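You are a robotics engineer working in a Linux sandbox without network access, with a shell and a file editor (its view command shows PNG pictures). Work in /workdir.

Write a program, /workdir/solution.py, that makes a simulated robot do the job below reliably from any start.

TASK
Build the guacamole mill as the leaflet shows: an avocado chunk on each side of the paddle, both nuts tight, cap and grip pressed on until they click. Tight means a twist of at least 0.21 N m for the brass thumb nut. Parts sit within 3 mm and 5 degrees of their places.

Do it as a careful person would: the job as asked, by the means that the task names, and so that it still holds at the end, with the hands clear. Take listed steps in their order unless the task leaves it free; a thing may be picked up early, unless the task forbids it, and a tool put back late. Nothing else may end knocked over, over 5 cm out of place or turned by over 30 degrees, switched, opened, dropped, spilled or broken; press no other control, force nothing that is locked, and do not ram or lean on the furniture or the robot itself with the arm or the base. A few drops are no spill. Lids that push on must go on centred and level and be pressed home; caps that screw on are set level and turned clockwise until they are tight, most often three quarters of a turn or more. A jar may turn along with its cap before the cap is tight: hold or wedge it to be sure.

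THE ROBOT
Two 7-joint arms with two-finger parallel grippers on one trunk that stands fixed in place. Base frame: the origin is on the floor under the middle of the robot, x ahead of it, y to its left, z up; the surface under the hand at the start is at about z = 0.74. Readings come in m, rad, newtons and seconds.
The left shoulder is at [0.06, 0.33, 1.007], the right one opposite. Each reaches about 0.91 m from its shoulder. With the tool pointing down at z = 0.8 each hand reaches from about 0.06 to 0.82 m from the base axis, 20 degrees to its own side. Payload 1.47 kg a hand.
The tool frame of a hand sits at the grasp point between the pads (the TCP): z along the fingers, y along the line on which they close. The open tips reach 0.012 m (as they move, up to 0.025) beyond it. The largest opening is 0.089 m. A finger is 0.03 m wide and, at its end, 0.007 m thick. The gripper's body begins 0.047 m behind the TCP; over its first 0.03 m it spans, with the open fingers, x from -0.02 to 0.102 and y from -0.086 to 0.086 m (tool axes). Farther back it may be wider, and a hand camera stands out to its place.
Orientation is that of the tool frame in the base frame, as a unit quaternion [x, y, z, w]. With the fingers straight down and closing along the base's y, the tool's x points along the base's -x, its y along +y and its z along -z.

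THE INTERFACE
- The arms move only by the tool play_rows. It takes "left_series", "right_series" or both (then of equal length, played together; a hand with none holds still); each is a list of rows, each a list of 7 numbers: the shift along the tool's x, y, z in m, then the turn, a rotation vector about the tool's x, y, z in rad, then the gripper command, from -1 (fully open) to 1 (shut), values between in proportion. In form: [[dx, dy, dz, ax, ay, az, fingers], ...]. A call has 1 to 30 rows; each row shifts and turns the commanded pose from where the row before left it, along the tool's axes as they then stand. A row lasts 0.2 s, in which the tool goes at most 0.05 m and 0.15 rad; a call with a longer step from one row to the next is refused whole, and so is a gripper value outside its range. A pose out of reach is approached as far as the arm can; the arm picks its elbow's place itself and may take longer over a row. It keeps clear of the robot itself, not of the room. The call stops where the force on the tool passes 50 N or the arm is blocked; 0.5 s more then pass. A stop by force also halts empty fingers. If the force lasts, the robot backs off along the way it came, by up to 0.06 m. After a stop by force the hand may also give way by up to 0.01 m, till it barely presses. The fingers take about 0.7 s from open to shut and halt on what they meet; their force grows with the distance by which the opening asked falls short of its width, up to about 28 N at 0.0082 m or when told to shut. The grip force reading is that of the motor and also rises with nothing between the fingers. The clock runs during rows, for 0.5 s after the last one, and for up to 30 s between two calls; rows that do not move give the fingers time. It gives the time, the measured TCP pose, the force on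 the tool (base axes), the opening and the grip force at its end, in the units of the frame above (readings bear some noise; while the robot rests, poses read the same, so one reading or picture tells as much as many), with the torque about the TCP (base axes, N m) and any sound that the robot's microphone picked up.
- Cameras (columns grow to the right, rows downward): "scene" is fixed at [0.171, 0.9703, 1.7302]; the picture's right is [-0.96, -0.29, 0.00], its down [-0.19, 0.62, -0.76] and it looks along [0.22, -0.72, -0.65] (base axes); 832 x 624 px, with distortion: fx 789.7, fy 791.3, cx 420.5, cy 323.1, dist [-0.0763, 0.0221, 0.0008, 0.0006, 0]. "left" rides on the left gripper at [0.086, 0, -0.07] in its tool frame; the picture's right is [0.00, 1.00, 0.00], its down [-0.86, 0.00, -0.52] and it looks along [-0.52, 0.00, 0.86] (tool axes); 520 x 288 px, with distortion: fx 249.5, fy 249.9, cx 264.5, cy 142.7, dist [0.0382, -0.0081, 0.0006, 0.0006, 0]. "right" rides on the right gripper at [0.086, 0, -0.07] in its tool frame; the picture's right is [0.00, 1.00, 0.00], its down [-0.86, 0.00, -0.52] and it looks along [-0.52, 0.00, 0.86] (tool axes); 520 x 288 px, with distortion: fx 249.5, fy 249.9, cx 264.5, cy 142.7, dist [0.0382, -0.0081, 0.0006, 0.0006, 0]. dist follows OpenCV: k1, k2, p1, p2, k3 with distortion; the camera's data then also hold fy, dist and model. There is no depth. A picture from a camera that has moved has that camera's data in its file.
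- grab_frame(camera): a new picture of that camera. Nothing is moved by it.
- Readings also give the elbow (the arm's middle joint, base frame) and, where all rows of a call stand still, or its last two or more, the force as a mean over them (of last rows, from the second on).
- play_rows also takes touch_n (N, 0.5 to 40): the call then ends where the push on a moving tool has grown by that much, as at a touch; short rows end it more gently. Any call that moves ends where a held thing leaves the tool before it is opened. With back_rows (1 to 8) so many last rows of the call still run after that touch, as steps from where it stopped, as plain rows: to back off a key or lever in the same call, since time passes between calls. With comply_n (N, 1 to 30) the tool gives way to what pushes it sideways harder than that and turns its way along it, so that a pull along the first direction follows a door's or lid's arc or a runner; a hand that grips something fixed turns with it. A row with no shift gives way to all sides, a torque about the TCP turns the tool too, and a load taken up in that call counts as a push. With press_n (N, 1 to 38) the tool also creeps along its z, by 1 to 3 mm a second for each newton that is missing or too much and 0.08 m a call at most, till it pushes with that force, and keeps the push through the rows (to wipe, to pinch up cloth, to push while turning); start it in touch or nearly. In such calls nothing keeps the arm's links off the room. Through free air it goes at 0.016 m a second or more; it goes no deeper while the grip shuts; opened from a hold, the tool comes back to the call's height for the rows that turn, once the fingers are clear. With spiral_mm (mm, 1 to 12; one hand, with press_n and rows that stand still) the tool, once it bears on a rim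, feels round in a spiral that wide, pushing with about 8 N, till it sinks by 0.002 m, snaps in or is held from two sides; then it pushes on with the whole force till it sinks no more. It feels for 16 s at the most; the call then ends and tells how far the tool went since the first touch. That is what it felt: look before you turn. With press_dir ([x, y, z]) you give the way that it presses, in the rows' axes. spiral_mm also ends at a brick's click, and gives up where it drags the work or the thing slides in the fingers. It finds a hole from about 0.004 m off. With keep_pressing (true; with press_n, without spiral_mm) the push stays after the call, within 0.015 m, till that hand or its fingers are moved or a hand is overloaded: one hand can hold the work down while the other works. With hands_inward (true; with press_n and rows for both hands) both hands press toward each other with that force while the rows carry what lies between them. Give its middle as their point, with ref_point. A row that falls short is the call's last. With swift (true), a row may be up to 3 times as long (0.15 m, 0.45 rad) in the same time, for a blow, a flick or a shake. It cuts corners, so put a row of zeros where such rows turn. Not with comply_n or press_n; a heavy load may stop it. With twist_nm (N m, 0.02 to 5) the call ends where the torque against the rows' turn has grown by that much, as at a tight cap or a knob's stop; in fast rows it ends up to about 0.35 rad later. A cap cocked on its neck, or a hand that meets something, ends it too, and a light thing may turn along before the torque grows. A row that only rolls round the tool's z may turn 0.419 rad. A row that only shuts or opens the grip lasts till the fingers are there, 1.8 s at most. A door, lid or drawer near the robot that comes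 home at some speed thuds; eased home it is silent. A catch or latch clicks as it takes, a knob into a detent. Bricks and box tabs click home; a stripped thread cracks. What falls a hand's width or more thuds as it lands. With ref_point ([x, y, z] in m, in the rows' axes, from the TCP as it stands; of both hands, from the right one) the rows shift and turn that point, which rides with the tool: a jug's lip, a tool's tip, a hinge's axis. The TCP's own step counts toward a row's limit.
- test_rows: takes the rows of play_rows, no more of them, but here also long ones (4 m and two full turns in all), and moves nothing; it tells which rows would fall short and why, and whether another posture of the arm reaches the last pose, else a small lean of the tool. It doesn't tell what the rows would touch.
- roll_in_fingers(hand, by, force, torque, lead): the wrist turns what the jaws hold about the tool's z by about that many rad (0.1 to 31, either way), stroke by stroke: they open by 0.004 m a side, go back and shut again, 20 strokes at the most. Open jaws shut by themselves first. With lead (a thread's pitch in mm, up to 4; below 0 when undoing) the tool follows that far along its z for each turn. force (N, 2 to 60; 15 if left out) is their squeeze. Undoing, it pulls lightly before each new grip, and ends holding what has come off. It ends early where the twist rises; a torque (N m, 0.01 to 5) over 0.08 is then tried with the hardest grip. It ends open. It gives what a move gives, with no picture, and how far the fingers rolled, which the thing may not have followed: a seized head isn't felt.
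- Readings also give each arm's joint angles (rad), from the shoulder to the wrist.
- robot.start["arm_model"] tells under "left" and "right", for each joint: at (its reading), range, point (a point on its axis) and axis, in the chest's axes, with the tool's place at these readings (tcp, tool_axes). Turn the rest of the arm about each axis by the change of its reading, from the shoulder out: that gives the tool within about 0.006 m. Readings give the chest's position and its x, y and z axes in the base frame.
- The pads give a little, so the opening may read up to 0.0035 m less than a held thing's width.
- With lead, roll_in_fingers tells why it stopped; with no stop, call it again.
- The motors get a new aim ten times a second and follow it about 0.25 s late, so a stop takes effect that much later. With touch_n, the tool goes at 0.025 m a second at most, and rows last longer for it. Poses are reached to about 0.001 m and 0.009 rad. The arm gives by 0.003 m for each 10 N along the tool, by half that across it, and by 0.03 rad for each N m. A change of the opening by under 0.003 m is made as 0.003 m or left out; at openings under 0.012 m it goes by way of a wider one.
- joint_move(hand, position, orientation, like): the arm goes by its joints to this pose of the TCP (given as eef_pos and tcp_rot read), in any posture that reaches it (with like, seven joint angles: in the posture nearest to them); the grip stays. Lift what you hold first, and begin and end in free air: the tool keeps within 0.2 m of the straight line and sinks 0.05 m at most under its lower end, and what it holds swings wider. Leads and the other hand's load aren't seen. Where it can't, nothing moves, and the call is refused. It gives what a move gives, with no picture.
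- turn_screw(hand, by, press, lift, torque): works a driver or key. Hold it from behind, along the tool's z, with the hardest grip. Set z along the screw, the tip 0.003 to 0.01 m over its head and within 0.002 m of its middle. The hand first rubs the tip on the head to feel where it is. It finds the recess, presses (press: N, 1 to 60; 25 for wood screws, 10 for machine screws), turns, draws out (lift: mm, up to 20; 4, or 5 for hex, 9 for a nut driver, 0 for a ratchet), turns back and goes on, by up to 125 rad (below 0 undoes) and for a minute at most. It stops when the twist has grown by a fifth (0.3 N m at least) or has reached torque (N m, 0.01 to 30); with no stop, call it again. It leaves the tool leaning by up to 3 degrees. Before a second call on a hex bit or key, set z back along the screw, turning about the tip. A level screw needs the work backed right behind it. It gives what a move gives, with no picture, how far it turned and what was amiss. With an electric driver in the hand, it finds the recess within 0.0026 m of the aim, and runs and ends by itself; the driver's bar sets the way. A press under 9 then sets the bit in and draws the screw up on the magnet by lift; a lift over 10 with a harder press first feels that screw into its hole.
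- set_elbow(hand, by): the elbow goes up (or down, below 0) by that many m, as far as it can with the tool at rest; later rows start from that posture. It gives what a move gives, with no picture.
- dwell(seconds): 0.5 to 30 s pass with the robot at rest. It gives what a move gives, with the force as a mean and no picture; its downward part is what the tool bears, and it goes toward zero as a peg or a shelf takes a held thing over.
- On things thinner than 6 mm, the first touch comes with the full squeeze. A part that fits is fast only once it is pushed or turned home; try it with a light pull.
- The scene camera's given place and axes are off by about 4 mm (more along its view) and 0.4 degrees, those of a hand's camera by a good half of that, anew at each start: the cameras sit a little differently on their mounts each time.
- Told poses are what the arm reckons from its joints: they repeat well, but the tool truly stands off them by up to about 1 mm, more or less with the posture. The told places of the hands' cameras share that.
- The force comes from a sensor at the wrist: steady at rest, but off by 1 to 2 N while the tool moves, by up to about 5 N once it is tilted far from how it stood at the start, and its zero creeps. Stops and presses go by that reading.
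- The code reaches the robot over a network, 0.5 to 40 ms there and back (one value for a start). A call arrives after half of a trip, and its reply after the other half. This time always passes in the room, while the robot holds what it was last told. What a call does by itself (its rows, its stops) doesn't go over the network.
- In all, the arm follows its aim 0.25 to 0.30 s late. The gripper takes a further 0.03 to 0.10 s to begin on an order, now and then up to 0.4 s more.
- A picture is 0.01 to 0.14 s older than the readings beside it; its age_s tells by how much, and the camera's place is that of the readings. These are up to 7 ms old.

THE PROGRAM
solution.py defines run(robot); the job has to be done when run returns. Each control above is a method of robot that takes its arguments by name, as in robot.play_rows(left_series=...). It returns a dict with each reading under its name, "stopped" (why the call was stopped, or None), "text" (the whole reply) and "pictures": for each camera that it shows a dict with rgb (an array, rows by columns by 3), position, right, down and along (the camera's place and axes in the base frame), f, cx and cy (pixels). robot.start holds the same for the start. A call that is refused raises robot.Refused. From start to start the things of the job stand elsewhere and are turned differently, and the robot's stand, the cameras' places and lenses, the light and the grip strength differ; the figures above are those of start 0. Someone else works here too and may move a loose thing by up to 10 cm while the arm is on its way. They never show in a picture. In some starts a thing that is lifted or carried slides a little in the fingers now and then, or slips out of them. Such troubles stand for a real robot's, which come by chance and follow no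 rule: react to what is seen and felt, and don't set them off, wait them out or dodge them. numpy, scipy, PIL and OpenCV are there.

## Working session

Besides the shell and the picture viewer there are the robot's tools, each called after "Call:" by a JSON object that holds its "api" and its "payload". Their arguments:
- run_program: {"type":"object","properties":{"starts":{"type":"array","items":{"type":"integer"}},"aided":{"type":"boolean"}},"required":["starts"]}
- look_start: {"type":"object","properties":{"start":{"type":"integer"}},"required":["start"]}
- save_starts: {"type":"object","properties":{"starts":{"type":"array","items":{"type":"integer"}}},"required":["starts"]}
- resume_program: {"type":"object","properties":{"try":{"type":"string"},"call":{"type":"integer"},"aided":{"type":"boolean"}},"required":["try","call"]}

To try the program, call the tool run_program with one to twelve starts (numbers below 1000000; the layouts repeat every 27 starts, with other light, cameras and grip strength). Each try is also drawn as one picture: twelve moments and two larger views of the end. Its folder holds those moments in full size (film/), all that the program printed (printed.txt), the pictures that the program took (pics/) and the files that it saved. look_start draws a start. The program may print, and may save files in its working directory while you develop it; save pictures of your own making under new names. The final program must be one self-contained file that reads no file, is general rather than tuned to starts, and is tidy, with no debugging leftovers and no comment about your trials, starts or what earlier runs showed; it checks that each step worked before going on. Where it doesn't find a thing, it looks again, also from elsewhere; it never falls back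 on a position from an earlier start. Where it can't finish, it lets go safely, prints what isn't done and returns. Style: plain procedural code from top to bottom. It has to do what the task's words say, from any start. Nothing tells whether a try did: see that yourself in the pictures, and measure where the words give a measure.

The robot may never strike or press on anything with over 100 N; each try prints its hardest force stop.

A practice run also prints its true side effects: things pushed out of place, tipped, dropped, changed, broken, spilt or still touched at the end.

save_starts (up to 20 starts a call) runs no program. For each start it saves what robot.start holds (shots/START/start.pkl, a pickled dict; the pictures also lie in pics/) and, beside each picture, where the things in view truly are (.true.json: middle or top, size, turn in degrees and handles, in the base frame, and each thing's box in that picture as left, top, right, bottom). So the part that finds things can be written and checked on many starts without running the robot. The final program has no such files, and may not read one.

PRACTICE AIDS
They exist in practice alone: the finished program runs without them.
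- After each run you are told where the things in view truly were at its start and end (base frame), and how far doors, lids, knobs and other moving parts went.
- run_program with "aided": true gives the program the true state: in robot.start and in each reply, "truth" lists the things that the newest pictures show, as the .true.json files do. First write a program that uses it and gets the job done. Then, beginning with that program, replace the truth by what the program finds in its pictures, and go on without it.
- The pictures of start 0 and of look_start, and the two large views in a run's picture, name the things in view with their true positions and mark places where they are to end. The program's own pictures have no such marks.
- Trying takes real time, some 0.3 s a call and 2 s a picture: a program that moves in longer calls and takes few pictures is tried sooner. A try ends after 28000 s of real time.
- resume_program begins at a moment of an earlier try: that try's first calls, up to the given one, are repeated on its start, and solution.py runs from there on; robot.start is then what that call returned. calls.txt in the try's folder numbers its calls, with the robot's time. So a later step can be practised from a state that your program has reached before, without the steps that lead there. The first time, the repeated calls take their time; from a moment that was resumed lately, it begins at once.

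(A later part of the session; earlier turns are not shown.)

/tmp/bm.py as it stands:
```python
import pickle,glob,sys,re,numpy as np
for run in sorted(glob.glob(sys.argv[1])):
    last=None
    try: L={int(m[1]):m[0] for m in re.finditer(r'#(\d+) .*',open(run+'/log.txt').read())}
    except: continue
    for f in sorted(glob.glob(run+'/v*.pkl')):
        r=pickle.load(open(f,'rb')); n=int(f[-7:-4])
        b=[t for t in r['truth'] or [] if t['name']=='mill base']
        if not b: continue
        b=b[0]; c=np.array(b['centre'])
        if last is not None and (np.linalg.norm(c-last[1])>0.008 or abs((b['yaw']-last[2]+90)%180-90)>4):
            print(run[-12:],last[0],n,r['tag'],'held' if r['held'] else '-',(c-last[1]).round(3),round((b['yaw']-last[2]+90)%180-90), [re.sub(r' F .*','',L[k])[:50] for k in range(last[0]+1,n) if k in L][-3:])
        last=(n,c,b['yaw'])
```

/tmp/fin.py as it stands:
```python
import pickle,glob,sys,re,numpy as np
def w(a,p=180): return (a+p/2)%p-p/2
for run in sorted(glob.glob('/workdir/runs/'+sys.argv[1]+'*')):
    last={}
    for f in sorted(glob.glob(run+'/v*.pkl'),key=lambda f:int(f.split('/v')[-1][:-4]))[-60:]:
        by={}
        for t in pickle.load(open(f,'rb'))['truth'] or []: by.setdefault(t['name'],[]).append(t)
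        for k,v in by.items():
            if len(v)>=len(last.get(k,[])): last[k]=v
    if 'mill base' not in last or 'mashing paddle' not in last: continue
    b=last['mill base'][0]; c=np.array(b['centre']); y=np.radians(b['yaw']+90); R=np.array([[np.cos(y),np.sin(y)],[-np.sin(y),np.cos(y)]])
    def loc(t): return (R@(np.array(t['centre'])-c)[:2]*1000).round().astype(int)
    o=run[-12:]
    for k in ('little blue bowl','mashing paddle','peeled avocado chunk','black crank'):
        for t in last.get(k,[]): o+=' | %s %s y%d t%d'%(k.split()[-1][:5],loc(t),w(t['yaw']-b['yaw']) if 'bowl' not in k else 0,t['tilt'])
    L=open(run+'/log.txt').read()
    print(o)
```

Call:
{"api": "run_program", "payload": {"starts": [289,290,291,292,293,294,295,305,312,314,302,300], "aided": true}}

```text
start 289: the program ran to its end; ended at 1704 s after 740 calls; force stops 0; side effects: none; picture: runs/032_start289/film.png
truly, at the start (base frame, m): mill base middle [0.565, -0.1, 0.852], turned -90.0 degrees; little blue bowl middle [0.59, -0.32, 0.78], turned -90.0 degrees; long spacer middle [0.631, -0.418, 0.789], turned -170.0 degrees; short spacer middle [0.428, -0.411, 0.782], turned 72.0 degrees; long spacer middle [0.584, -0.527, 0.789], turned -116.0 degrees; short spacer middle [0.558, -0.466, 0.782], turned -6.0 degrees; hopper deck middle [0.585, 0.19, 0.767], turned -90.0 degrees; steel hopper middle [0.413, 0.274, 0.785], turned -98.0 degrees; sieve disc middle [0.368, 0.096, 0.761], turned 141.0 degrees; mashing paddle middle [0.48, -0.445, 0.816], turned -90.0 degrees; peeled avocado chunk middle [0.471, -0.3, 0.766], turned -90.0 degrees; peeled avocado chunk middle [0.401, -0.3, 0.766], turned -90.0 degrees; bearing bridge middle [0.445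, -0.1, 0.768], turned -90.0 degrees; black crank middle [0.38, -0.031, 0.777], turned -90.0 degrees; brass thumb nut middle [0.407, -0.503, 0.759], turned -160.0 degrees; brass thumb nut middle [0.366, -0.452, 0.759], turned 5.0 degrees
truly, at the end (base frame, m): mill base middle [0.565, -0.1, 0.852], turned -90.0 degrees; little blue bowl middle [0.564, -0.1, 0.802], turned 12.0 degrees; long spacer middle [0.566, -0.008, 0.811], turned -139.0 degrees; short spacer middle [0.565, -0.192, 0.891], turned 55.0 degrees; short spacer middle [0.566, -0.008, 0.891], turned 37.0 degrees; hopper deck middle [0.565, -0.1, 0.855], turned -90.0 degrees; steel hopper middle [0.565, -0.101, 0.876], turned -111.0 degrees; mashing paddle middle [0.565, -0.101, 0.914], turned -90.0 degrees; peeled avocado chunk middle [0.537, -0.102, 0.864], turned 90.0 degrees; bearing bridge middle [0.564, -0.101, 0.928], turned -90.0 degrees; black crank middle [0.565, -0.133, 0.971], turned -90.0 degrees; brass thumb nut middle [0.565, -0.008, 0.942], turned 117.0 degrees; brass thumb nut middle [0.565, -0.192, 0.942], turned 74.0 degrees; brass shaft cap middle [0.565, -0.101, 0.977], turned 156.0 degrees; green crank grip middle [0.565, -0.164, 0.984], turned 134.0 degrees
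Setback: there is no way to take hold of the chunk again.
Setback: there is no way to take hold of the chunk again.
The mill is built.

start 290: the program ran to its end; ended at 1915 s after 907 calls; force stops 0; side effects: none; picture: runs/032_start290/film.png
truly, at the start (base frame, m): mill base middle [0.515, -0.1, 0.852], turned -90.0 degrees; little blue bowl middle [0.54, -0.32, 0.78], turned -90.0 degrees; long spacer middle [0.669, -0.352, 0.777], turned -178.0 degrees; short spacer middle [0.591, -0.573, 0.749], turned -7.0 degrees; long spacer middle [0.381, -0.371, 0.789], turned 153.0 degrees; short spacer middle [0.549, -0.561, 0.75], turned 168.0 degrees; hopper deck middle [0.535, 0.19, 0.767], turned -90.0 degrees; steel hopper middle [0.348, 0.318, 0.785], turned 147.0 degrees; sieve disc middle [0.334, 0.135, 0.761], turned 75.0 degrees; mashing paddle middle [0.43, -0.445, 0.816], turned -90.0 degrees; peeled avocado chunk middle [0.422, -0.3, 0.766], turned -90.0 degrees; peeled avocado chunk middle [0.352, -0.3, 0.766], turned -90.0 degrees; bearing bridge middle [0.395, -0.1, 0.768], turned -90.0 degrees; black crank middle [0.33, -0.031, 0.777], turned -90.0 degrees; brass thumb nut middle [0.281, -0.337, 0.752], turned -125.0 degrees; brass thumb nut middle [0.321, -0.517, 0.759], turned 110.0 degrees
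truly, at the end (base frame, m): mill base middle [0.515, -0.1, 0.852], turned -90.0 degrees; little blue bowl middle [0.514, -0.098, 0.802], turned 18.0 degrees; short spacer middle [0.514, -0.007, 0.891], turned 128.0 degrees; short spacer middle [0.515, -0.192, 0.891], turned -172.0 degrees; hopper deck middle [0.515, -0.1, 0.855], turned -90.0 degrees; steel hopper middle [0.516, -0.099, 0.876], turned 130.0 degrees; sieve disc middle [0.516, -0.098, 0.856], turned 67.0 degrees; mashing paddle middle [0.516, -0.099, 0.914], turned -92.0 degrees; peeled avocado chunk middle [0.546, -0.097, 0.864], turned -90.0 degrees; peeled avocado chunk middle [0.488, -0.098, 0.864], turned 92.0 degrees; bearing bridge middle [0.515, -0.099, 0.928], turned -90.0 degrees; black crank middle [0.516, -0.133, 0.97], turned -90.0 degrees; brass thumb nut middle [0.515, -0.192, 0.942], turned -164.0 degrees; brass thumb nut middle [0.515, -0.008, 0.942], turned 167.0 degrees; brass shaft cap middle [0.516, -0.101, 0.977], turned -17.0 degrees; green crank grip middle [0.516, -0.164, 0.981], turned -39.0 degrees
Setback: there is no way to take hold of the chunk again.
Setback: there is no way to take hold of the chunk again.
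Setback: the right hand was short of its goal.
Setback: the right hand was stopped in row 4 (right hand): the held thing left the tool; the commanded pose is now the measured one.
The mill is built.

start 291: the program ran to its end; ended at 1478 s after 662 calls; force stops 0; side effects: none; picture: runs/032_start291/film.png
truly, at the start (base frame, m): mill base middle [0.515, 0.0, 0.852], turned -90.0 degrees; little blue bowl middle [0.568, -0.208, 0.78], turned -19.0 degrees; long spacer middle [0.551, -0.309, 0.789], turned -85.0 degrees; short spacer middle [0.393, -0.349, 0.782], turned 68.0 degrees; long spacer middle [0.459, -0.248, 0.789], turned 15.0 degrees; short spacer middle [0.28, -0.267, 0.77], turned -63.0 degrees; hopper deck middle [0.535, 0.29, 0.767], turned -90.0 degrees; steel hopper middle [0.367, 0.414, 0.785], turned -88.0 degrees; sieve disc middle [0.365, 0.205, 0.761], turned -90.0 degrees; mashing paddle middle [0.43, -0.345, 0.816], turned -90.0 degrees; peeled avocado chunk middle [0.422, -0.2, 0.766], turned -90.0 degrees; peeled avocado chunk middle [0.352, -0.2, 0.766], turned -90.0 degrees; bearing bridge middle [0.395, 0.0, 0.768], turned -90.0 degrees; black crank middle [0.33, 0.069, 0.777], turned -90.0 degrees; brass thumb nut middle [0.474, -0.395, 0.759], turned 83.0 degrees; brass thumb nut middle [0.36, -0.401, 0.759], turned -37.0 degrees
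truly, at the end (base frame, m): mill base middle [0.515, 0.0, 0.852], turned -90.0 degrees; little blue bowl middle [0.515, 0.002, 0.802], turned 71.0 degrees; short spacer middle [0.515, 0.092, 0.891], turned 122.0 degrees; short spacer middle [0.514, -0.092, 0.891], turned -43.0 degrees; hopper deck middle [0.515, -0.001, 0.855], turned -90.0 degrees; steel hopper middle [0.515, -0.002, 0.876], turned -118.0 degrees; sieve disc middle [0.516, -0.001, 0.856], turned -104.0 degrees; mashing paddle middle [0.515, 0.0, 0.914], turned -90.0 degrees; peeled avocado chunk middle [0.542, 0.0, 0.864], turned -90.0 degrees; peeled avocado chunk middle [0.489, 0.0, 0.864], turned 90.0 degrees; bearing bridge middle [0.515, 0.0, 0.928], turned -90.0 degrees; black crank middle [0.516, -0.032, 0.971], turned -90.0 degrees; brass thumb nut middle [0.515, -0.092, 0.942], turned 154.0 degrees; brass thumb nut middle [0.515, 0.092, 0.942], turned 115.0 degrees; brass shaft cap middle [0.515, -0.001, 0.977], turned 70.0 degrees; green crank grip middle [0.516, -0.064, 0.983], turned -163.0 degrees
The mill is built.

start 292: the program ran to its end; ended at 2226 s after 995 calls; force stops 0; side effects: none; picture: runs/032_start292/film.png
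truly, at the start (base frame, m): mill base middle [0.565, -0.15, 0.852], turned -90.0 degrees; little blue bowl middle [0.59, -0.37, 0.78], turned -90.0 degrees; long spacer middle [0.712, -0.427, 0.777], turned -77.0 degrees; short spacer middle [0.482, -0.619, 0.749], turned 179.0 degrees; long spacer middle [0.659, -0.624, 0.749], turned 5.0 degrees; short spacer middle [0.523, -0.562, 0.782], turned 138.0 degrees; hopper deck middle [0.585, 0.14, 0.767], turned -90.0 degrees; steel hopper middle [0.416, 0.267, 0.785], turned 99.0 degrees; sieve disc middle [0.386, 0.08, 0.761], turned 128.0 degrees; mashing paddle middle [0.48, -0.495, 0.816], turned -90.0 degrees; peeled avocado chunk middle [0.471, -0.35, 0.766], turned -90.0 degrees; peeled avocado chunk middle [0.401, -0.35, 0.766], turned -90.0 degrees; bearing bridge middle [0.445, -0.15, 0.768], turned -90.0 degrees; black crank middle [0.38, -0.081, 0.777], turned -90.0 degrees; brass thumb nut middle [0.436, -0.554, 0.759], turned -85.0 degrees; brass thumb nut middle [0.382, -0.452, 0.759], turned 11.0 degrees
truly, at the end (base frame, m): mill base middle [0.565, -0.15, 0.852], turned -90.0 degrees; little blue bowl middle [0.564, -0.149, 0.802], turned 17.0 degrees; short spacer middle [0.565, -0.057, 0.891], turned 98.0 degrees; short spacer middle [0.565, -0.242, 0.891], turned 147.0 degrees; hopper deck middle [0.565, -0.149, 0.855], turned -90.0 degrees; steel hopper middle [0.565, -0.15, 0.876], turned 71.0 degrees; sieve disc middle [0.566, -0.149, 0.856], turned 91.0 degrees; mashing paddle middle [0.566, -0.15, 0.914], turned -89.0 degrees; peeled avocado chunk middle [0.594, -0.148, 0.864], turned -88.0 degrees; peeled avocado chunk middle [0.538, -0.15, 0.864], turned 91.0 degrees; bearing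 bridge middle [0.565, -0.15, 0.928], turned -90.0 degrees; black crank middle [0.566, -0.183, 0.97], turned -90.0 degrees; brass thumb nut middle [0.564, -0.058, 0.942], turned 66.0 degrees; brass thumb nut middle [0.565, -0.242, 0.942], turned 83.0 degrees; brass shaft cap middle [0.566, -0.151, 0.977], turned 166.0 degrees; green crank grip middle [0.566, -0.214, 0.982], turned 2.0 degrees
Setback: the fingers did not close on the nut as they should.
Setback: the right hand was short of its goal.
Setback: the right hand was short of its goal.
Setback: the right hand was short of its goal.
The mill is built.

start 293: the program ran to its end; ended at 2744 s after 1249 calls; force stops 0; side effects: none; picture: runs/032_start293/film.png
truly, at the start (base frame, m): mill base middle [0.563, -0.141, 0.852], turned -89.0 degrees; little blue bowl middle [0.592, -0.36, 0.78], turned -89.0 degrees; long spacer middle [0.713, -0.424, 0.777], turned -31.0 degrees; short spacer middle [0.449, -0.506, 0.782], turned -66.0 degrees; long spacer middle [0.437, -0.458, 0.789], turned 85.0 degrees; short spacer middle [0.364, -0.542, 0.782], turned 37.0 degrees; hopper deck middle [0.577, 0.149, 0.767], turned -89.0 degrees; steel hopper middle [0.406, 0.206, 0.785], turned -89.0 degrees; sieve disc middle [0.375, 0.047, 0.761], turned -75.0 degrees; mashing paddle middle [0.485, -0.488, 0.816], turned -89.0 degrees; peeled avocado chunk middle [0.474, -0.343, 0.766], turned -89.0 degrees; peeled avocado chunk middle [0.404, -0.344, 0.766], turned -89.0 degrees; bearing bridge middle [0.443, -0.144, 0.768], turned -89.0 degrees; black crank middle [0.376, -0.076, 0.777], turned -89.0 degrees; brass thumb nut middle [0.425, -0.571, 0.759], turned -103.0 degrees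; brass thumb nut middle [0.538, -0.52, 0.759], turned 80.0 degrees
truly, at the end (base frame, m): mill base middle [0.561, -0.138, 0.852], turned -88.0 degrees; little blue bowl middle [0.561, -0.137, 0.802], turned 21.0 degrees; short spacer middle [0.558, -0.046, 0.891], turned 7.0 degrees; short spacer middle [0.564, -0.23, 0.891], turned 69.0 degrees; hopper deck middle [0.561, -0.137, 0.855], turned 92.0 degrees; steel hopper middle [0.562, -0.138, 0.876], turned -103.0 degrees; sieve disc middle [0.563, -0.138, 0.856], turned -77.0 degrees; mashing paddle middle [0.561, -0.138, 0.914], turned -86.0 degrees; peeled avocado chunk middle [0.535, -0.131, 0.864], turned 94.0 degrees; bearing bridge middle [0.561, -0.137, 0.928], turned 92.0 degrees; black crank middle [0.561, -0.17, 0.969], turned -86.0 degrees; brass thumb nut middle [0.558, -0.046, 0.942], turned -12.0 degrees; brass thumb nut middle [0.565, -0.23, 0.942], turned 163.0 degrees; brass shaft cap middle [0.605, -0.135, 0.873], turned -48.0 degrees; green crank grip middle [0.564, -0.203, 0.982], turned -117.0 degrees; brown carton right bottom flap middle [0.415, 0.69, 0.744], turned to -0.0 degrees (shut 90.0, open 0.0)
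truly, parts that move: brown carton right bottom flap turns from 90 (shut) to 0 (open) degrees: -0 at the start, -0 to -0 on the way, -0 at the end
Setback: the fingers did not close on the sieve as they should.
Setback: there is no way to move the cap aside.
Setback: no cap is to be seen.
Setback: there is no way to move the cap aside.
Setback: there is no way to move the cap aside.
Setback: there is no way to move the cap aside.
Setback: there is no way to move the cap aside.
Setback: there is no way to move the cap aside.
Not done: cap, grip.

start 294: the program ran to its end; ended at 1535 s after 712 calls; force stops 0; side effects: none; picture: runs/032_start294/film.png
truly, at the start (base frame, m): mill base middle [0.51, -0.059, 0.852], turned -90.0 degrees; little blue bowl middle [0.521, -0.264, 0.78], turned -104.0 degrees; long spacer middle [0.67, -0.32, 0.777], turned -93.0 degrees; short spacer middle [0.57, -0.407, 0.782], turned -80.0 degrees; long spacer middle [0.294, -0.473, 0.789], turned 94.0 degrees; short spacer middle [0.299, -0.337, 0.782], turned 172.0 degrees; hopper deck middle [0.531, 0.231, 0.767], turned -90.0 degrees; steel hopper middle [0.351, 0.352, 0.785], turned 85.0 degrees; sieve disc middle [0.318, 0.135, 0.761], turned 0.0 degrees; mashing paddle middle [0.424, -0.403, 0.816], turned -90.0 degrees; peeled avocado chunk middle [0.416, -0.258, 0.766], turned -90.0 degrees; peeled avocado chunk middle [0.346, -0.258, 0.766], turned -90.0 degrees; bearing bridge middle [0.39, -0.058, 0.768], turned -90.0 degrees; black crank middle [0.325, 0.011, 0.777], turned -90.0 degrees; brass thumb nut middle [0.391, -0.484, 0.759], turned 91.0 degrees; brass thumb nut middle [0.344, -0.338, 0.759], turned -98.0 degrees
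truly, at the end (base frame, m): mill base middle [0.511, -0.059, 0.852], turned -90.0 degrees; little blue bowl middle [0.512, -0.059, 0.802], turned -27.0 degrees; short spacer middle [0.511, -0.151, 0.891], turned -46.0 degrees; long spacer middle [0.51, 0.033, 0.811], turned -174.0 degrees; short spacer middle [0.51, 0.033, 0.891], turned -158.0 degrees; hopper deck middle [0.511, -0.059, 0.855], turned -89.0 degrees; steel hopper middle [0.51, -0.06, 0.876], turned 56.0 degrees; sieve disc middle [0.511, -0.06, 0.856], turned -31.0 degrees; mashing paddle middle [0.511, -0.06, 0.914], turned -89.0 degrees; peeled avocado chunk middle [0.482, -0.06, 0.864], turned 91.0 degrees; bearing bridge middle [0.511, -0.059, 0.928], turned 91.0 degrees; black crank middle [0.512, -0.091, 0.971], turned -88.0 degrees; brass thumb nut middle [0.511, -0.151, 0.942], turned 174.0 degrees; brass thumb nut middle [0.51, 0.033, 0.942], turned -37.0 degrees; brass shaft cap middle [0.511, -0.06, 0.977], turned -153.0 degrees; green crank grip middle [0.513, -0.123, 0.983], turned -118.0 degrees
Setback: the right hand was stopped (right hand): the held thing left the tool; the commanded pose is now the measured one.
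The mill is built.

start 295: the program ran to its end; ended at 1558 s after 703 calls; force stops 0; side effects: none; picture: runs/032_start295/film.png
truly, at the start (base frame, m): mill base middle [0.615, -0.05, 0.852], turned -90.0 degrees; little blue bowl middle [0.64, -0.27, 0.78], turned -90.0 degrees; long spacer middle [0.738, -0.313, 0.777], turned -130.0 degrees; short spacer middle [0.54, -0.318, 0.782], turned -155.0 degrees; long spacer middle [0.409, -0.357, 0.789], turned -169.0 degrees; short spacer middle [0.721, -0.523, 0.749], turned -180.0 degrees; hopper deck middle [0.635, 0.24, 0.767], turned -90.0 degrees; steel hopper middle [0.44, 0.328, 0.785], turned 37.0 degrees; sieve disc middle [0.481, 0.145, 0.761], turned 118.0 degrees; mashing paddle middle [0.53, -0.395, 0.816], turned -90.0 degrees; peeled avocado chunk middle [0.522, -0.25, 0.766], turned -90.0 degrees; peeled avocado chunk middle [0.452, -0.25, 0.766], turned -90.0 degrees; bearing bridge middle [0.495, -0.05, 0.768], turned -90.0 degrees; black crank middle [0.43, 0.019, 0.777], turned -90.0 degrees; brass thumb nut middle [0.4, -0.312, 0.759], turned 152.0 degrees; brass thumb nut middle [0.717, -0.399, 0.759], turned 170.0 degrees
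truly, at the end (base frame, m): mill base middle [0.614, -0.05, 0.852], turned -90.0 degrees; little blue bowl middle [0.616, -0.05, 0.802], turned -30.0 degrees; short spacer middle [0.615, -0.142, 0.891], turned -149.0 degrees; short spacer middle [0.613, 0.042, 0.891], turned 68.0 degrees; hopper deck middle [0.615, -0.051, 0.855], turned -89.0 degrees; steel hopper middle [0.614, -0.052, 0.876], turned 8.0 degrees; sieve disc middle [0.615, -0.052, 0.856], turned 105.0 degrees; mashing paddle middle [0.614, -0.051, 0.914], turned -90.0 degrees; peeled avocado chunk middle [0.586, -0.053, 0.864], turned 91.0 degrees; peeled avocado chunk middle [0.643, -0.051, 0.864], turned -89.0 degrees; bearing bridge middle [0.614, -0.05, 0.928], turned -90.0 degrees; black crank middle [0.613, -0.082, 0.971], turned -90.0 degrees; brass thumb nut middle [0.615, -0.142, 0.942], turned 126.0 degrees; brass thumb nut middle [0.613, 0.042, 0.942], turned -74.0 degrees; brass shaft cap middle [0.614, -0.051, 0.977], turned 59.0 degrees; green crank grip middle [0.613, -0.114, 0.984], turned 74.0 degrees
Setback: there is no way to move the cap aside.
The mill is built.

start 305: the program ran to its end; ended at 1611 s after 807 calls; force stops 0; side effects: none; picture: runs/032_start305/film.png
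truly, at the start (base frame, m): mill base middle [0.565, -0.05, 0.852], turned -90.0 degrees; little blue bowl middle [0.59, -0.27, 0.78], turned -90.0 degrees; long spacer middle [0.584, -0.363, 0.789], turned -129.0 degrees; short spacer middle [0.536, -0.409, 0.782], turned 162.0 degrees; long spacer middle [0.33, -0.343, 0.777], turned 141.0 degrees; short spacer middle [0.702, -0.462, 0.749], turned 93.0 degrees; hopper deck middle [0.585, 0.24, 0.767], turned -90.0 degrees; steel hopper middle [0.388, 0.319, 0.785], turned 71.0 degrees; sieve disc middle [0.415, 0.155, 0.761], turned -90.0 degrees; mashing paddle middle [0.48, -0.395, 0.816], turned -90.0 degrees; peeled avocado chunk middle [0.472, -0.25, 0.766], turned -90.0 degrees; peeled avocado chunk middle [0.402, -0.25, 0.766], turned -90.0 degrees; bearing bridge middle [0.445, -0.05, 0.768], turned -90.0 degrees; black crank middle [0.38, 0.019, 0.777], turned -90.0 degrees; brass thumb nut middle [0.406, -0.411, 0.759], turned 172.0 degrees; brass thumb nut middle [0.353, -0.469, 0.759], turned 115.0 degrees
truly, at the end (base frame, m): mill base middle [0.566, -0.051, 0.852], turned -89.0 degrees; short spacer middle [0.536, -0.409, 0.782], turned 162.0 degrees; hopper deck middle [0.566, -0.051, 0.855], turned -89.0 degrees; peeled avocado chunk middle [0.412, -0.243, 0.766], turned -98.0 degrees; bearing bridge middle [0.706, 0.42, 0.747], turned 0.0 degrees; black crank middle [0.38, 0.019, 0.777], turned -90.0 degrees; brass thumb nut middle [0.406, -0.411, 0.759], turned 172.0 degrees; brass thumb nut middle [0.353, -0.469, 0.759], turned 115.0 degrees; brass shaft cap middle [0.37, -0.149, 0.761], turned -149.0 degrees; green crank grip middle [0.315, -0.166, 0.753], turned -180.0 degrees
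Setback: the bridge does not sit in the fingers as it should.
Setback: the bridge does not sit in the fingers as it should.
Setback: the right hand was stopped in row 2 (right hand): the held thing left the tool; the commanded pose is now the measured one.
Setback: the right hand was stopped in row 2 (right hand): the held thing left the tool; the commanded pose is now the measured one.
Setback: the chunk does not go into its place.
Setback: the right hand was stopped in row 10 (right hand): the held thing left the tool; the commanded pose is now the measured one.
Setback: the right hand was stopped in row 6 (right hand): the force on the tool changed by as much as was asked; the commanded pose now lies on the row's line, as far along as the tool got.
Setback: the chunk does not go into its place.
Setback: the chunk does not go into its place.
Setback: the chunk does not go into its place.
Setback: the right hand was stopped in row 2 (right hand): the held thing left the tool; the commanded pose is now the measured one.
Setback: the chunk does not go into its place.
Setback: there is no room to set the chunk down as it is held.
Setback: the chunk does not go into its place.
Not done: chunk, short spacer, bridge, nut, crank, cap, grip.

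start 312: the program ran to its end; ended at 2804 s after 1396 calls; force stops 0; side effects: mill crank on the floor; mill grip on the floor; picture: runs/032_start312/film.png
truly, at the start (base frame, m): mill base middle [0.465, 0.05, 0.852], turned -90.0 degrees; little blue bowl middle [0.49, -0.17, 0.78], turned -90.0 degrees; long spacer middle [0.589, -0.201, 0.777], turned -130.0 degrees; short spacer middle [0.479, -0.412, 0.749], turned 170.0 degrees; long spacer middle [0.46, -0.28, 0.789], turned -90.0 degrees; short spacer middle [0.306, -0.373, 0.782], turned -162.0 degrees; hopper deck middle [0.485, 0.34, 0.767], turned -90.0 degrees; steel hopper middle [0.306, 0.425, 0.785], turned -142.0 degrees; sieve disc middle [0.264, 0.244, 0.761], turned 82.0 degrees; mashing paddle middle [0.38, -0.295, 0.816], turned -90.0 degrees; peeled avocado chunk middle [0.372, -0.15, 0.766], turned -90.0 degrees; peeled avocado chunk middle [0.302, -0.15, 0.766], turned -90.0 degrees; bearing bridge middle [0.345, 0.05, 0.768], turned -90.0 degrees; black crank middle [0.28, 0.119, 0.777], turned -90.0 degrees; brass thumb nut middle [0.376, -0.375, 0.759], turned 28.0 degrees; brass thumb nut middle [0.304, -0.21, 0.759], turned -5.0 degrees
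truly, at the end (base frame, m): mill base middle [0.463, 0.049, 0.852], turned -89.0 degrees; little blue bowl middle [0.465, 0.049, 0.802], turned -27.0 degrees; long spacer middle [0.462, 0.141, 0.811], turned -82.0 degrees; short spacer middle [0.464, -0.044, 0.891], turned -113.0 degrees; short spacer middle [0.461, 0.141, 0.891], turned -122.0 degrees; hopper deck middle [0.463, 0.049, 0.855], turned 91.0 degrees; steel hopper middle [0.464, 0.049, 0.876], turned 167.0 degrees; mashing paddle middle [0.464, 0.049, 0.914], turned -87.0 degrees; bearing bridge middle [0.464, 0.048, 0.928], turned -89.0 degrees; brass thumb nut middle [0.465, -0.043, 0.942], turned 98.0 degrees; brass thumb nut middle [0.461, 0.141, 0.942], turned 30.0 degrees; brass shaft cap middle [0.344, 0.085, 0.762], turned -118.0 degrees
Setback: the right hand was stopped in row 9 (right hand): the held thing left the tool; the commanded pose is now the measured one.
Setback: the grip does not click.
Setback: the grip does not click.
Setback: the grip does not click.
Setback: the grip does not click.
Setback: the grip does not click.
Setback: the grip does not click.
Not done: grip.

start 314: the program ran to its end; ended at 1738 s after 792 calls; force stops 0; side effects: none; picture: runs/032_start314/film.png
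truly, at the start (base frame, m): mill base middle [0.615, -0.05, 0.852], turned -90.0 degrees; little blue bowl middle [0.658, -0.282, 0.78], turned 7.0 degrees; long spacer middle [0.626, -0.385, 0.789], turned -179.0 degrees; short spacer middle [0.519, -0.516, 0.749], turned 0.0 degrees; long spacer middle [0.439, -0.306, 0.789], turned -129.0 degrees; short spacer middle [0.446, -0.445, 0.782], turned -44.0 degrees; hopper deck middle [0.635, 0.24, 0.767], turned -90.0 degrees; steel hopper middle [0.436, 0.336, 0.785], turned -19.0 degrees; sieve disc middle [0.465, 0.155, 0.761], turned -90.0 degrees; mashing paddle middle [0.53, -0.395, 0.816], turned -90.0 degrees; peeled avocado chunk middle [0.522, -0.25, 0.766], turned -90.0 degrees; peeled avocado chunk middle [0.452, -0.25, 0.766], turned -90.0 degrees; bearing bridge middle [0.495, -0.05, 0.768], turned -90.0 degrees; black crank middle [0.43, 0.019, 0.777], turned -90.0 degrees; brass thumb nut middle [0.685, -0.488, 0.752], turned 67.0 degrees; brass thumb nut middle [0.393, -0.472, 0.759], turned 76.0 degrees
truly, at the end (base frame, m): mill base middle [0.615, -0.049, 0.852], turned -90.0 degrees; little blue bowl middle [0.614, -0.048, 0.802], turned 94.0 degrees; long spacer middle [0.615, 0.043, 0.811], turned -152.0 degrees; short spacer middle [0.616, 0.043, 0.891], turned 158.0 degrees; hopper deck middle [0.616, -0.05, 0.855], turned -90.0 degrees; steel hopper middle [0.617, -0.051, 0.876], turned -49.0 degrees; mashing paddle middle [0.617, -0.05, 0.914], turned -89.0 degrees; peeled avocado chunk middle [0.589, -0.051, 0.864], turned 90.0 degrees; bearing bridge middle [0.616, -0.049, 0.928], turned -90.0 degrees; black crank middle [0.617, -0.081, 0.971], turned -89.0 degrees; brass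 thumb nut middle [0.616, -0.141, 0.942], turned 43.0 degrees; brass thumb nut middle [0.615, 0.043, 0.942], turned -171.0 degrees; brass shaft cap middle [0.616, -0.05, 0.977], turned -151.0 degrees; green crank grip middle [0.618, -0.113, 0.984], turned 90.0 degrees
The mill is built.

start 302: the program ran to its end; ended at 1449 s after 738 calls; force stops 0; side effects: none; picture: runs/032_start302/film.png
truly, at the start (base frame, m): mill base middle [0.465, -0.05, 0.852], turned -90.0 degrees; little blue bowl middle [0.49, -0.27, 0.78], turned -90.0 degrees; long spacer middle [0.58, -0.362, 0.777], turned -94.0 degrees; short spacer middle [0.415, -0.47, 0.782], turned -26.0 degrees; long spacer middle [0.338, -0.321, 0.789], turned 77.0 degrees; short spacer middle [0.247, -0.24, 0.782], turned -133.0 degrees; hopper deck middle [0.485, 0.24, 0.767], turned -90.0 degrees; steel hopper middle [0.284, 0.344, 0.785], turned 158.0 degrees; sieve disc middle [0.315, 0.155, 0.761], turned -90.0 degrees; mashing paddle middle [0.38, -0.395, 0.816], turned -90.0 degrees; peeled avocado chunk middle [0.372, -0.25, 0.766], turned -90.0 degrees; peeled avocado chunk middle [0.302, -0.25, 0.766], turned -90.0 degrees; bearing bridge middle [0.345, -0.05, 0.768], turned -90.0 degrees; black crank middle [0.28, 0.019, 0.777], turned -90.0 degrees; brass thumb nut middle [0.426, -0.406, 0.759], turned -110.0 degrees; brass thumb nut middle [0.269, -0.491, 0.75], turned -100.0 degrees
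truly, at the end (base frame, m): mill base middle [0.465, -0.049, 0.852], turned -90.0 degrees; little blue bowl middle [0.467, -0.049, 0.802], turned -15.0 degrees; long spacer middle [0.465, 0.043, 0.811], turned -51.0 degrees; short spacer middle [0.466, 0.042, 0.891], turned 22.0 degrees; hopper deck middle [0.465, -0.049, 0.855], turned -90.0 degrees; steel hopper middle [0.466, -0.048, 0.876], turned 112.0 degrees; mashing paddle middle [0.466, -0.048, 0.914], turned -90.0 degrees; peeled avocado chunk middle [0.437, -0.048, 0.864], turned 90.0 degrees; bearing bridge middle [0.466, -0.048, 0.928], turned -90.0 degrees; black crank middle [0.28, 0.019, 0.777], turned -90.0 degrees; brass thumb nut middle [0.465, 0.043, 0.942], turned -42.0 degrees; brass thumb nut middle [0.637, -0.387, 0.747], turned -166.0 degrees; brass shaft cap middle [0.215, -0.096, 0.749], turned 91.0 degrees; green crank grip middle [0.299, -0.191, 0.764], turned -27.0 degrees; red tape gun middle [0.474, 0.619, 0.769], turned 10.0 degrees
Setback: the left hand was stopped (left hand): the held thing left the tool; the commanded pose is now the measured one.
Setback: the right hand was stopped in row 1 (right hand): the held thing left the tool; the commanded pose is now the measured one.
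Setback: the right hand was stopped in row 4 (right hand): the held thing left the tool; the commanded pose is now the measured one.
Setback: there is no way to move the nut aside.
Setback: there is no way to move the nut aside.
Setback: there is no way to move the nut aside.
Setback: there is no way to move the nut aside.
Setback: there is no way to move the nut aside.
Setback: there is no way to move the nut aside.
Not done: nut, crank, cap, grip.

start 300: the program ran to its end; ended at 1618 s after 749 calls; force stops 0; side effects: none; picture: runs/032_start300/film.png
truly, at the start (base frame, m): mill base middle [0.565, -0.05, 0.852], turned -90.0 degrees; little blue bowl middle [0.699, -0.348, 0.774], turned -82.0 degrees; long spacer middle [0.681, -0.235, 0.777], turned 132.0 degrees; short spacer middle [0.466, -0.468, 0.782], turned -174.0 degrees; long spacer middle [0.397, -0.519, 0.749], turned -1.0 degrees; short spacer middle [0.609, -0.528, 0.749], turned -176.0 degrees; hopper deck middle [0.585, 0.24, 0.767], turned -90.0 degrees; steel hopper middle [0.426, 0.369, 0.785], turned -5.0 degrees; sieve disc middle [0.373, 0.156, 0.761], turned 152.0 degrees; mashing paddle middle [0.48, -0.395, 0.816], turned -90.0 degrees; peeled avocado chunk middle [0.472, -0.25, 0.766], turned -90.0 degrees; peeled avocado chunk middle [0.402, -0.25, 0.766], turned -90.0 degrees; bearing bridge middle [0.445, -0.05, 0.768], turned -90.0 degrees; black crank middle [0.38, 0.019, 0.777], turned -90.0 degrees; brass thumb nut middle [0.343, -0.45, 0.759], turned 127.0 degrees; brass thumb nut middle [0.382, -0.333, 0.759], turned -168.0 degrees
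truly, at the end (base frame, m): mill base middle [0.564, -0.05, 0.852], turned -90.0 degrees; little blue bowl middle [0.566, -0.049, 0.802], turned 5.0 degrees; short spacer middle [0.564, 0.042, 0.891], turned -124.0 degrees; short spacer middle [0.565, -0.142, 0.891], turned -67.0 degrees; hopper deck middle [0.564, -0.05, 0.855], turned -89.0 degrees; steel hopper middle [0.564, -0.05, 0.876], turned -34.0 degrees; sieve disc middle [0.564, -0.051, 0.856], turned 150.0 degrees; mashing paddle middle [0.564, -0.051, 0.914], turned -89.0 degrees; peeled avocado chunk middle [0.537, -0.052, 0.864], turned 91.0 degrees; bearing bridge middle [0.564, -0.051, 0.928], turned -89.0 degrees; black crank middle [0.564, -0.083, 0.97], turned -89.0 degrees; brass thumb nut middle [0.565, -0.142, 0.942], turned 83.0 degrees; brass thumb nut middle [0.564, 0.042, 0.942], turned -114.0 degrees; brass shaft cap middle [0.564, -0.052, 0.977], turned -34.0 degrees; green crank grip middle [0.564, -0.115, 0.983], turned -15.0 degrees
Setback: the bowl is no longer where it was.
Setback: the right hand was stopped (right hand): the held thing left the tool; the commanded pose is now the measured one.
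The mill is built.
```

```bash
cd /workdir; cat dev/lg.sh; python3 /tmp/fin.py 032; python3 /tmp/bm.py '/workdir/runs/032*'; grep -n "SETBACK" runs/032_start*/log.txt | cut -c1-220
```

```text
#!/bin/bash
# compact log: lg.sh run from-call to-call   (A=1: all moves too)
awk -v a=${2:-0} -v b=${3:-99999} '{if(match($0,/ #[0-9]+ /)) n=substr($0,RSTART+2,RLENGTH-3)+0} n>=a && n<=b' /workdir/runs/$1/log.txt | if [ -n "$A" ]; then cat; else grep -v '#[0-9]* join.*[0-9]  $' | grep -v '#.* play .  \[.*[0-9]  $' | grep -v '#[0-9]* look'; fi | sed 's/array(//g; s/np.float64//g; s/stopped in row/row/; s/ (right hand)//; s/ (left hand)//; s/{.stopped.*//; s/  */ /g; s/ real [0-9]*//' | cut -c1-${W:-170}
032_start289 | bowl [-1  0] y0 t0 | paddl [ 0 -1] y0 t1 | chunk [-28  -2] y0 t0 | chunk [30 -2] y-1 t0 | crank [  0 -33] y0 t2
032_start290 | bowl [-1  2] y0 t0 | paddl [1 1] y-2 t2 | chunk [31  3] y0 t0 | chunk [-27   2] y2 t0 | crank [  1 -33] y0 t4
032_start291 | bowl [0 2] y0 t0 | paddl [0 0] y0 t0 | chunk [27  0] y0 t0 | chunk [-26   0] y0 t0 | crank [  1 -32] y0 t2
032_start292 | bowl [-1  1] y0 t0 | paddl [1 0] y1 t1 | chunk [29  2] y2 t0 | chunk [-27   0] y1 t0 | crank [  1 -33] y0 t3
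032_start293 | bowl [0 1] y0 t0 | paddl [0 0] y2 t2 | chunk [28  1] y10 t0 | chunk [-26   8] y2 t0 | crank [ -1 -32] y2 t5
032_start294 | bowl [1 0] y0 t0 | paddl [ 0 -1] y1 t0 | chunk [-29  -1] y1 t0 | chunk [28  0] y1 t0 | crank [  1 -32] y2 t2
032_start295 | bowl [2 0] y0 t0 | paddl [ 0 -1] y0 t1 | chunk [-28  -3] y1 t0 | chunk [29 -1] y1 t0 | crank [ -1 -32] y0 t2
032_start300 | bowl [2 1] y0 t0 | paddl [ 0 -1] y1 t1 | chunk [28  0] y1 t0 | chunk [-27  -2] y1 t0 | crank [  0 -33] y1 t3
032_start302 | bowl [2 0] y0 t0 | paddl [1 1] y0 t0 | chunk [-28   1] y0 t0 | chunk [28  2] y1 t0 | crank [-185   68] y0 t0
032_start305 | bowl [2 0] y0 t0 | paddl [ 1 -2] y1 t0 | chunk [27 -2] y-1 t0 | chunk [-158 -188] y-8 t6 | crank [-185   73] y-1 t0
032_start312 | bowl [2 0] y0 t0 | paddl [1 0] y2 t1 | chunk [-30  -2] y10 t0 | chunk [26 -3] y-5 t0 | crank [-136   13] y86 t0
032_start314 | bowl [-1  1] y0 t0 | paddl [ 2 -1] y1 t1 | chunk [30 -1] y1 t0 | chunk [-26  -2] y0 t0 | crank [  2 -32] y1 t2
runs/032_start289/log.txt:599: 712.6 SETBACK there is no way to take hold of the chunk again 
runs/032_start289/log.txt:613: 720.4 SETBACK there is no way to take hold of the chunk again 
runs/032_start290/log.txt:543: 640.3 SETBACK there is no way to take hold of the chunk again 
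runs/032_start290/log.txt:556: 647.6 SETBACK there is no way to take hold of the chunk again 
runs/032_start290/log.txt:653: 749.9 SETBACK the right hand was short of its goal 
runs/032_start290/log.txt:908: 995.1 SETBACK the right hand was stopped in row 4 (right hand): the held thing left the tool; the commanded pose is now the measured one 
runs/032_start292/log.txt:866:1119.3 SETBACK the fingers did not close on the nut as they should 
runs/032_start292/log.txt:1059:1466.8 SETBACK the right hand was short of its goal 
runs/032_start292/log.txt:1132:1575.0 SETBACK the right hand was short of its goal 
runs/032_start292/log.txt:1205:1683.0 SETBACK the right hand was short of its goal 
runs/032_start293/log.txt:407: 504.0 SETBACK the fingers did not close on the sieve as they should 
runs/032_start293/log.txt:1306:1720.8 SETBACK there is no way to move the cap aside 
runs/032_start293/log.txt:1490:1960.5 SETBACK no cap is to be seen 
runs/032_start293/log.txt:1569:2062.7 SETBACK there is no way to move the cap aside 
runs/032_start293/log.txt:1663:2201.5 SETBACK there is no way to move the cap aside 
runs/032_start293/log.txt:1754:2336.5 SETBACK there is no way to move the cap aside 
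runs/032_start293/log.txt:1891:2512.8 SETBACK there is no way to move the cap aside 
runs/032_start293/log.txt:2042:2723.6 SETBACK there is no way to move the cap aside 
runs/032_start294/log.txt:742: 844.9 SETBACK the right hand was stopped (right hand): the held thing left the tool; the commanded pose is now the measured one 
runs/032_start295/log.txt:237: 278.6 SETBACK there is no way to move the cap aside 
runs/032_start300/log.txt:185: 215.6 SETBACK the bowl is no longer where it was 
runs/032_start300/log.txt:895:1124.7 SETBACK the right hand was stopped (right hand): the held thing left the tool; the commanded pose is now the measured one 
runs/032_start302/log.txt:392: 480.9 SETBACK the left hand was stopped (left hand): the held thing left the tool; the commanded pose is now the measured one 
runs/032_start302/log.txt:634: 784.0 SETBACK the right hand was stopped in row 1 (right hand): the held thing left the tool; the commanded pose is now the measured one 
runs/032_start302/log.txt:1045:1324.5 SETBACK the right hand was stopped in row 4 (right hand): the held thing left the tool; the commanded pose is now the measured one 
runs/032_start302/log.txt:1083:1352.3 SETBACK there is no way to move the nut aside 
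runs/032_start302/log.txt:1111:1370.8 SETBACK there is no way to move the nut aside 
runs/032_start302/log.txt:1139:1388.8 SETBACK there is no way to move the nut aside 
runs/032_start302/log.txt:1167:1407.0 SETBACK there is no way to move the nut aside 
runs/032_start302/log.txt:1195:1425.1 SETBACK there is no way to move the nut aside 
runs/032_start302/log.txt:1223:1444.0 SETBACK there is no way to move the nut aside 
runs/032_start305/log.txt:260: 308.3 SETBACK the bridge does not sit in the fingers as it should 
runs/032_start305/log.txt:327: 414.3 SETBACK the bridge does not sit in the fingers as it should 
runs/032_start305/log.txt:665: 833.2 SETBACK the right hand was stopped in row 2 (right hand): the held thing left the tool; the commanded pose is now the measured one 
runs/032_start305/log.txt:807:1023.7 SETBACK the right hand was stopped in row 2 (right hand): the held thing left the tool; the commanded pose is now the measured one 
runs/032_start305/log.txt:823:1046.6 SETBACK the chunk does not go into its place 
runs/032_start305/log.txt:885:1132.0 SETBACK the right hand was stopped in row 10 (right hand): the held thing left the tool; the commanded pose is now the measured one 
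runs/032_start305/log.txt:959:1239.1 SETBACK the right hand was stopped in row 6 (right hand): the force on the tool changed by as much as was asked; the commanded pose now lies on the row's line, as far along as the too
runs/032_start305/log.txt:975:1260.3 SETBACK the chunk does not go into its place 
runs/032_start305/log.txt:1046:1357.4 SETBACK the chunk does not go into its place 
runs/032_start305/log.txt:1062:1378.3 SETBACK the chunk does not go into its place 
runs/032_start305/log.txt:1124:1465.0 SETBACK the right hand was stopped in row 2 (right hand): the held thing left the tool; the commanded pose is now the measured one 
runs/032_start305/log.txt:1140:1488.0 SETBACK the chunk does not go into its place 
runs/032_start305/log.txt:1202:1577.7 SETBACK there is no room to set the chunk down as it is held 
runs/032_start305/log.txt:1219:1600.2 SETBACK the chunk does not go into its place 
runs/032_start312/log.txt:1180:1676.4 SETBACK the right hand was stopped in row 9 (right hand): the held thing left the tool; the commanded pose is now the measured one 
runs/032_start312/log.txt:1799:2301.5 SETBACK the grip does not click 
runs/032_start312/log.txt:1930:2445.3 SETBACK the grip does not click 
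runs/032_start312/log.txt:2015:2530.3 SETBACK the grip does not click 
runs/032_start312/log.txt:2100:2617.0 SETBACK the grip does not click 
runs/032_start312/log.txt:2185:2705.2 SETBACK the grip does not click 
runs/032_start312/log.txt:2270:2794.0 SETBACK the grip does not click 
```

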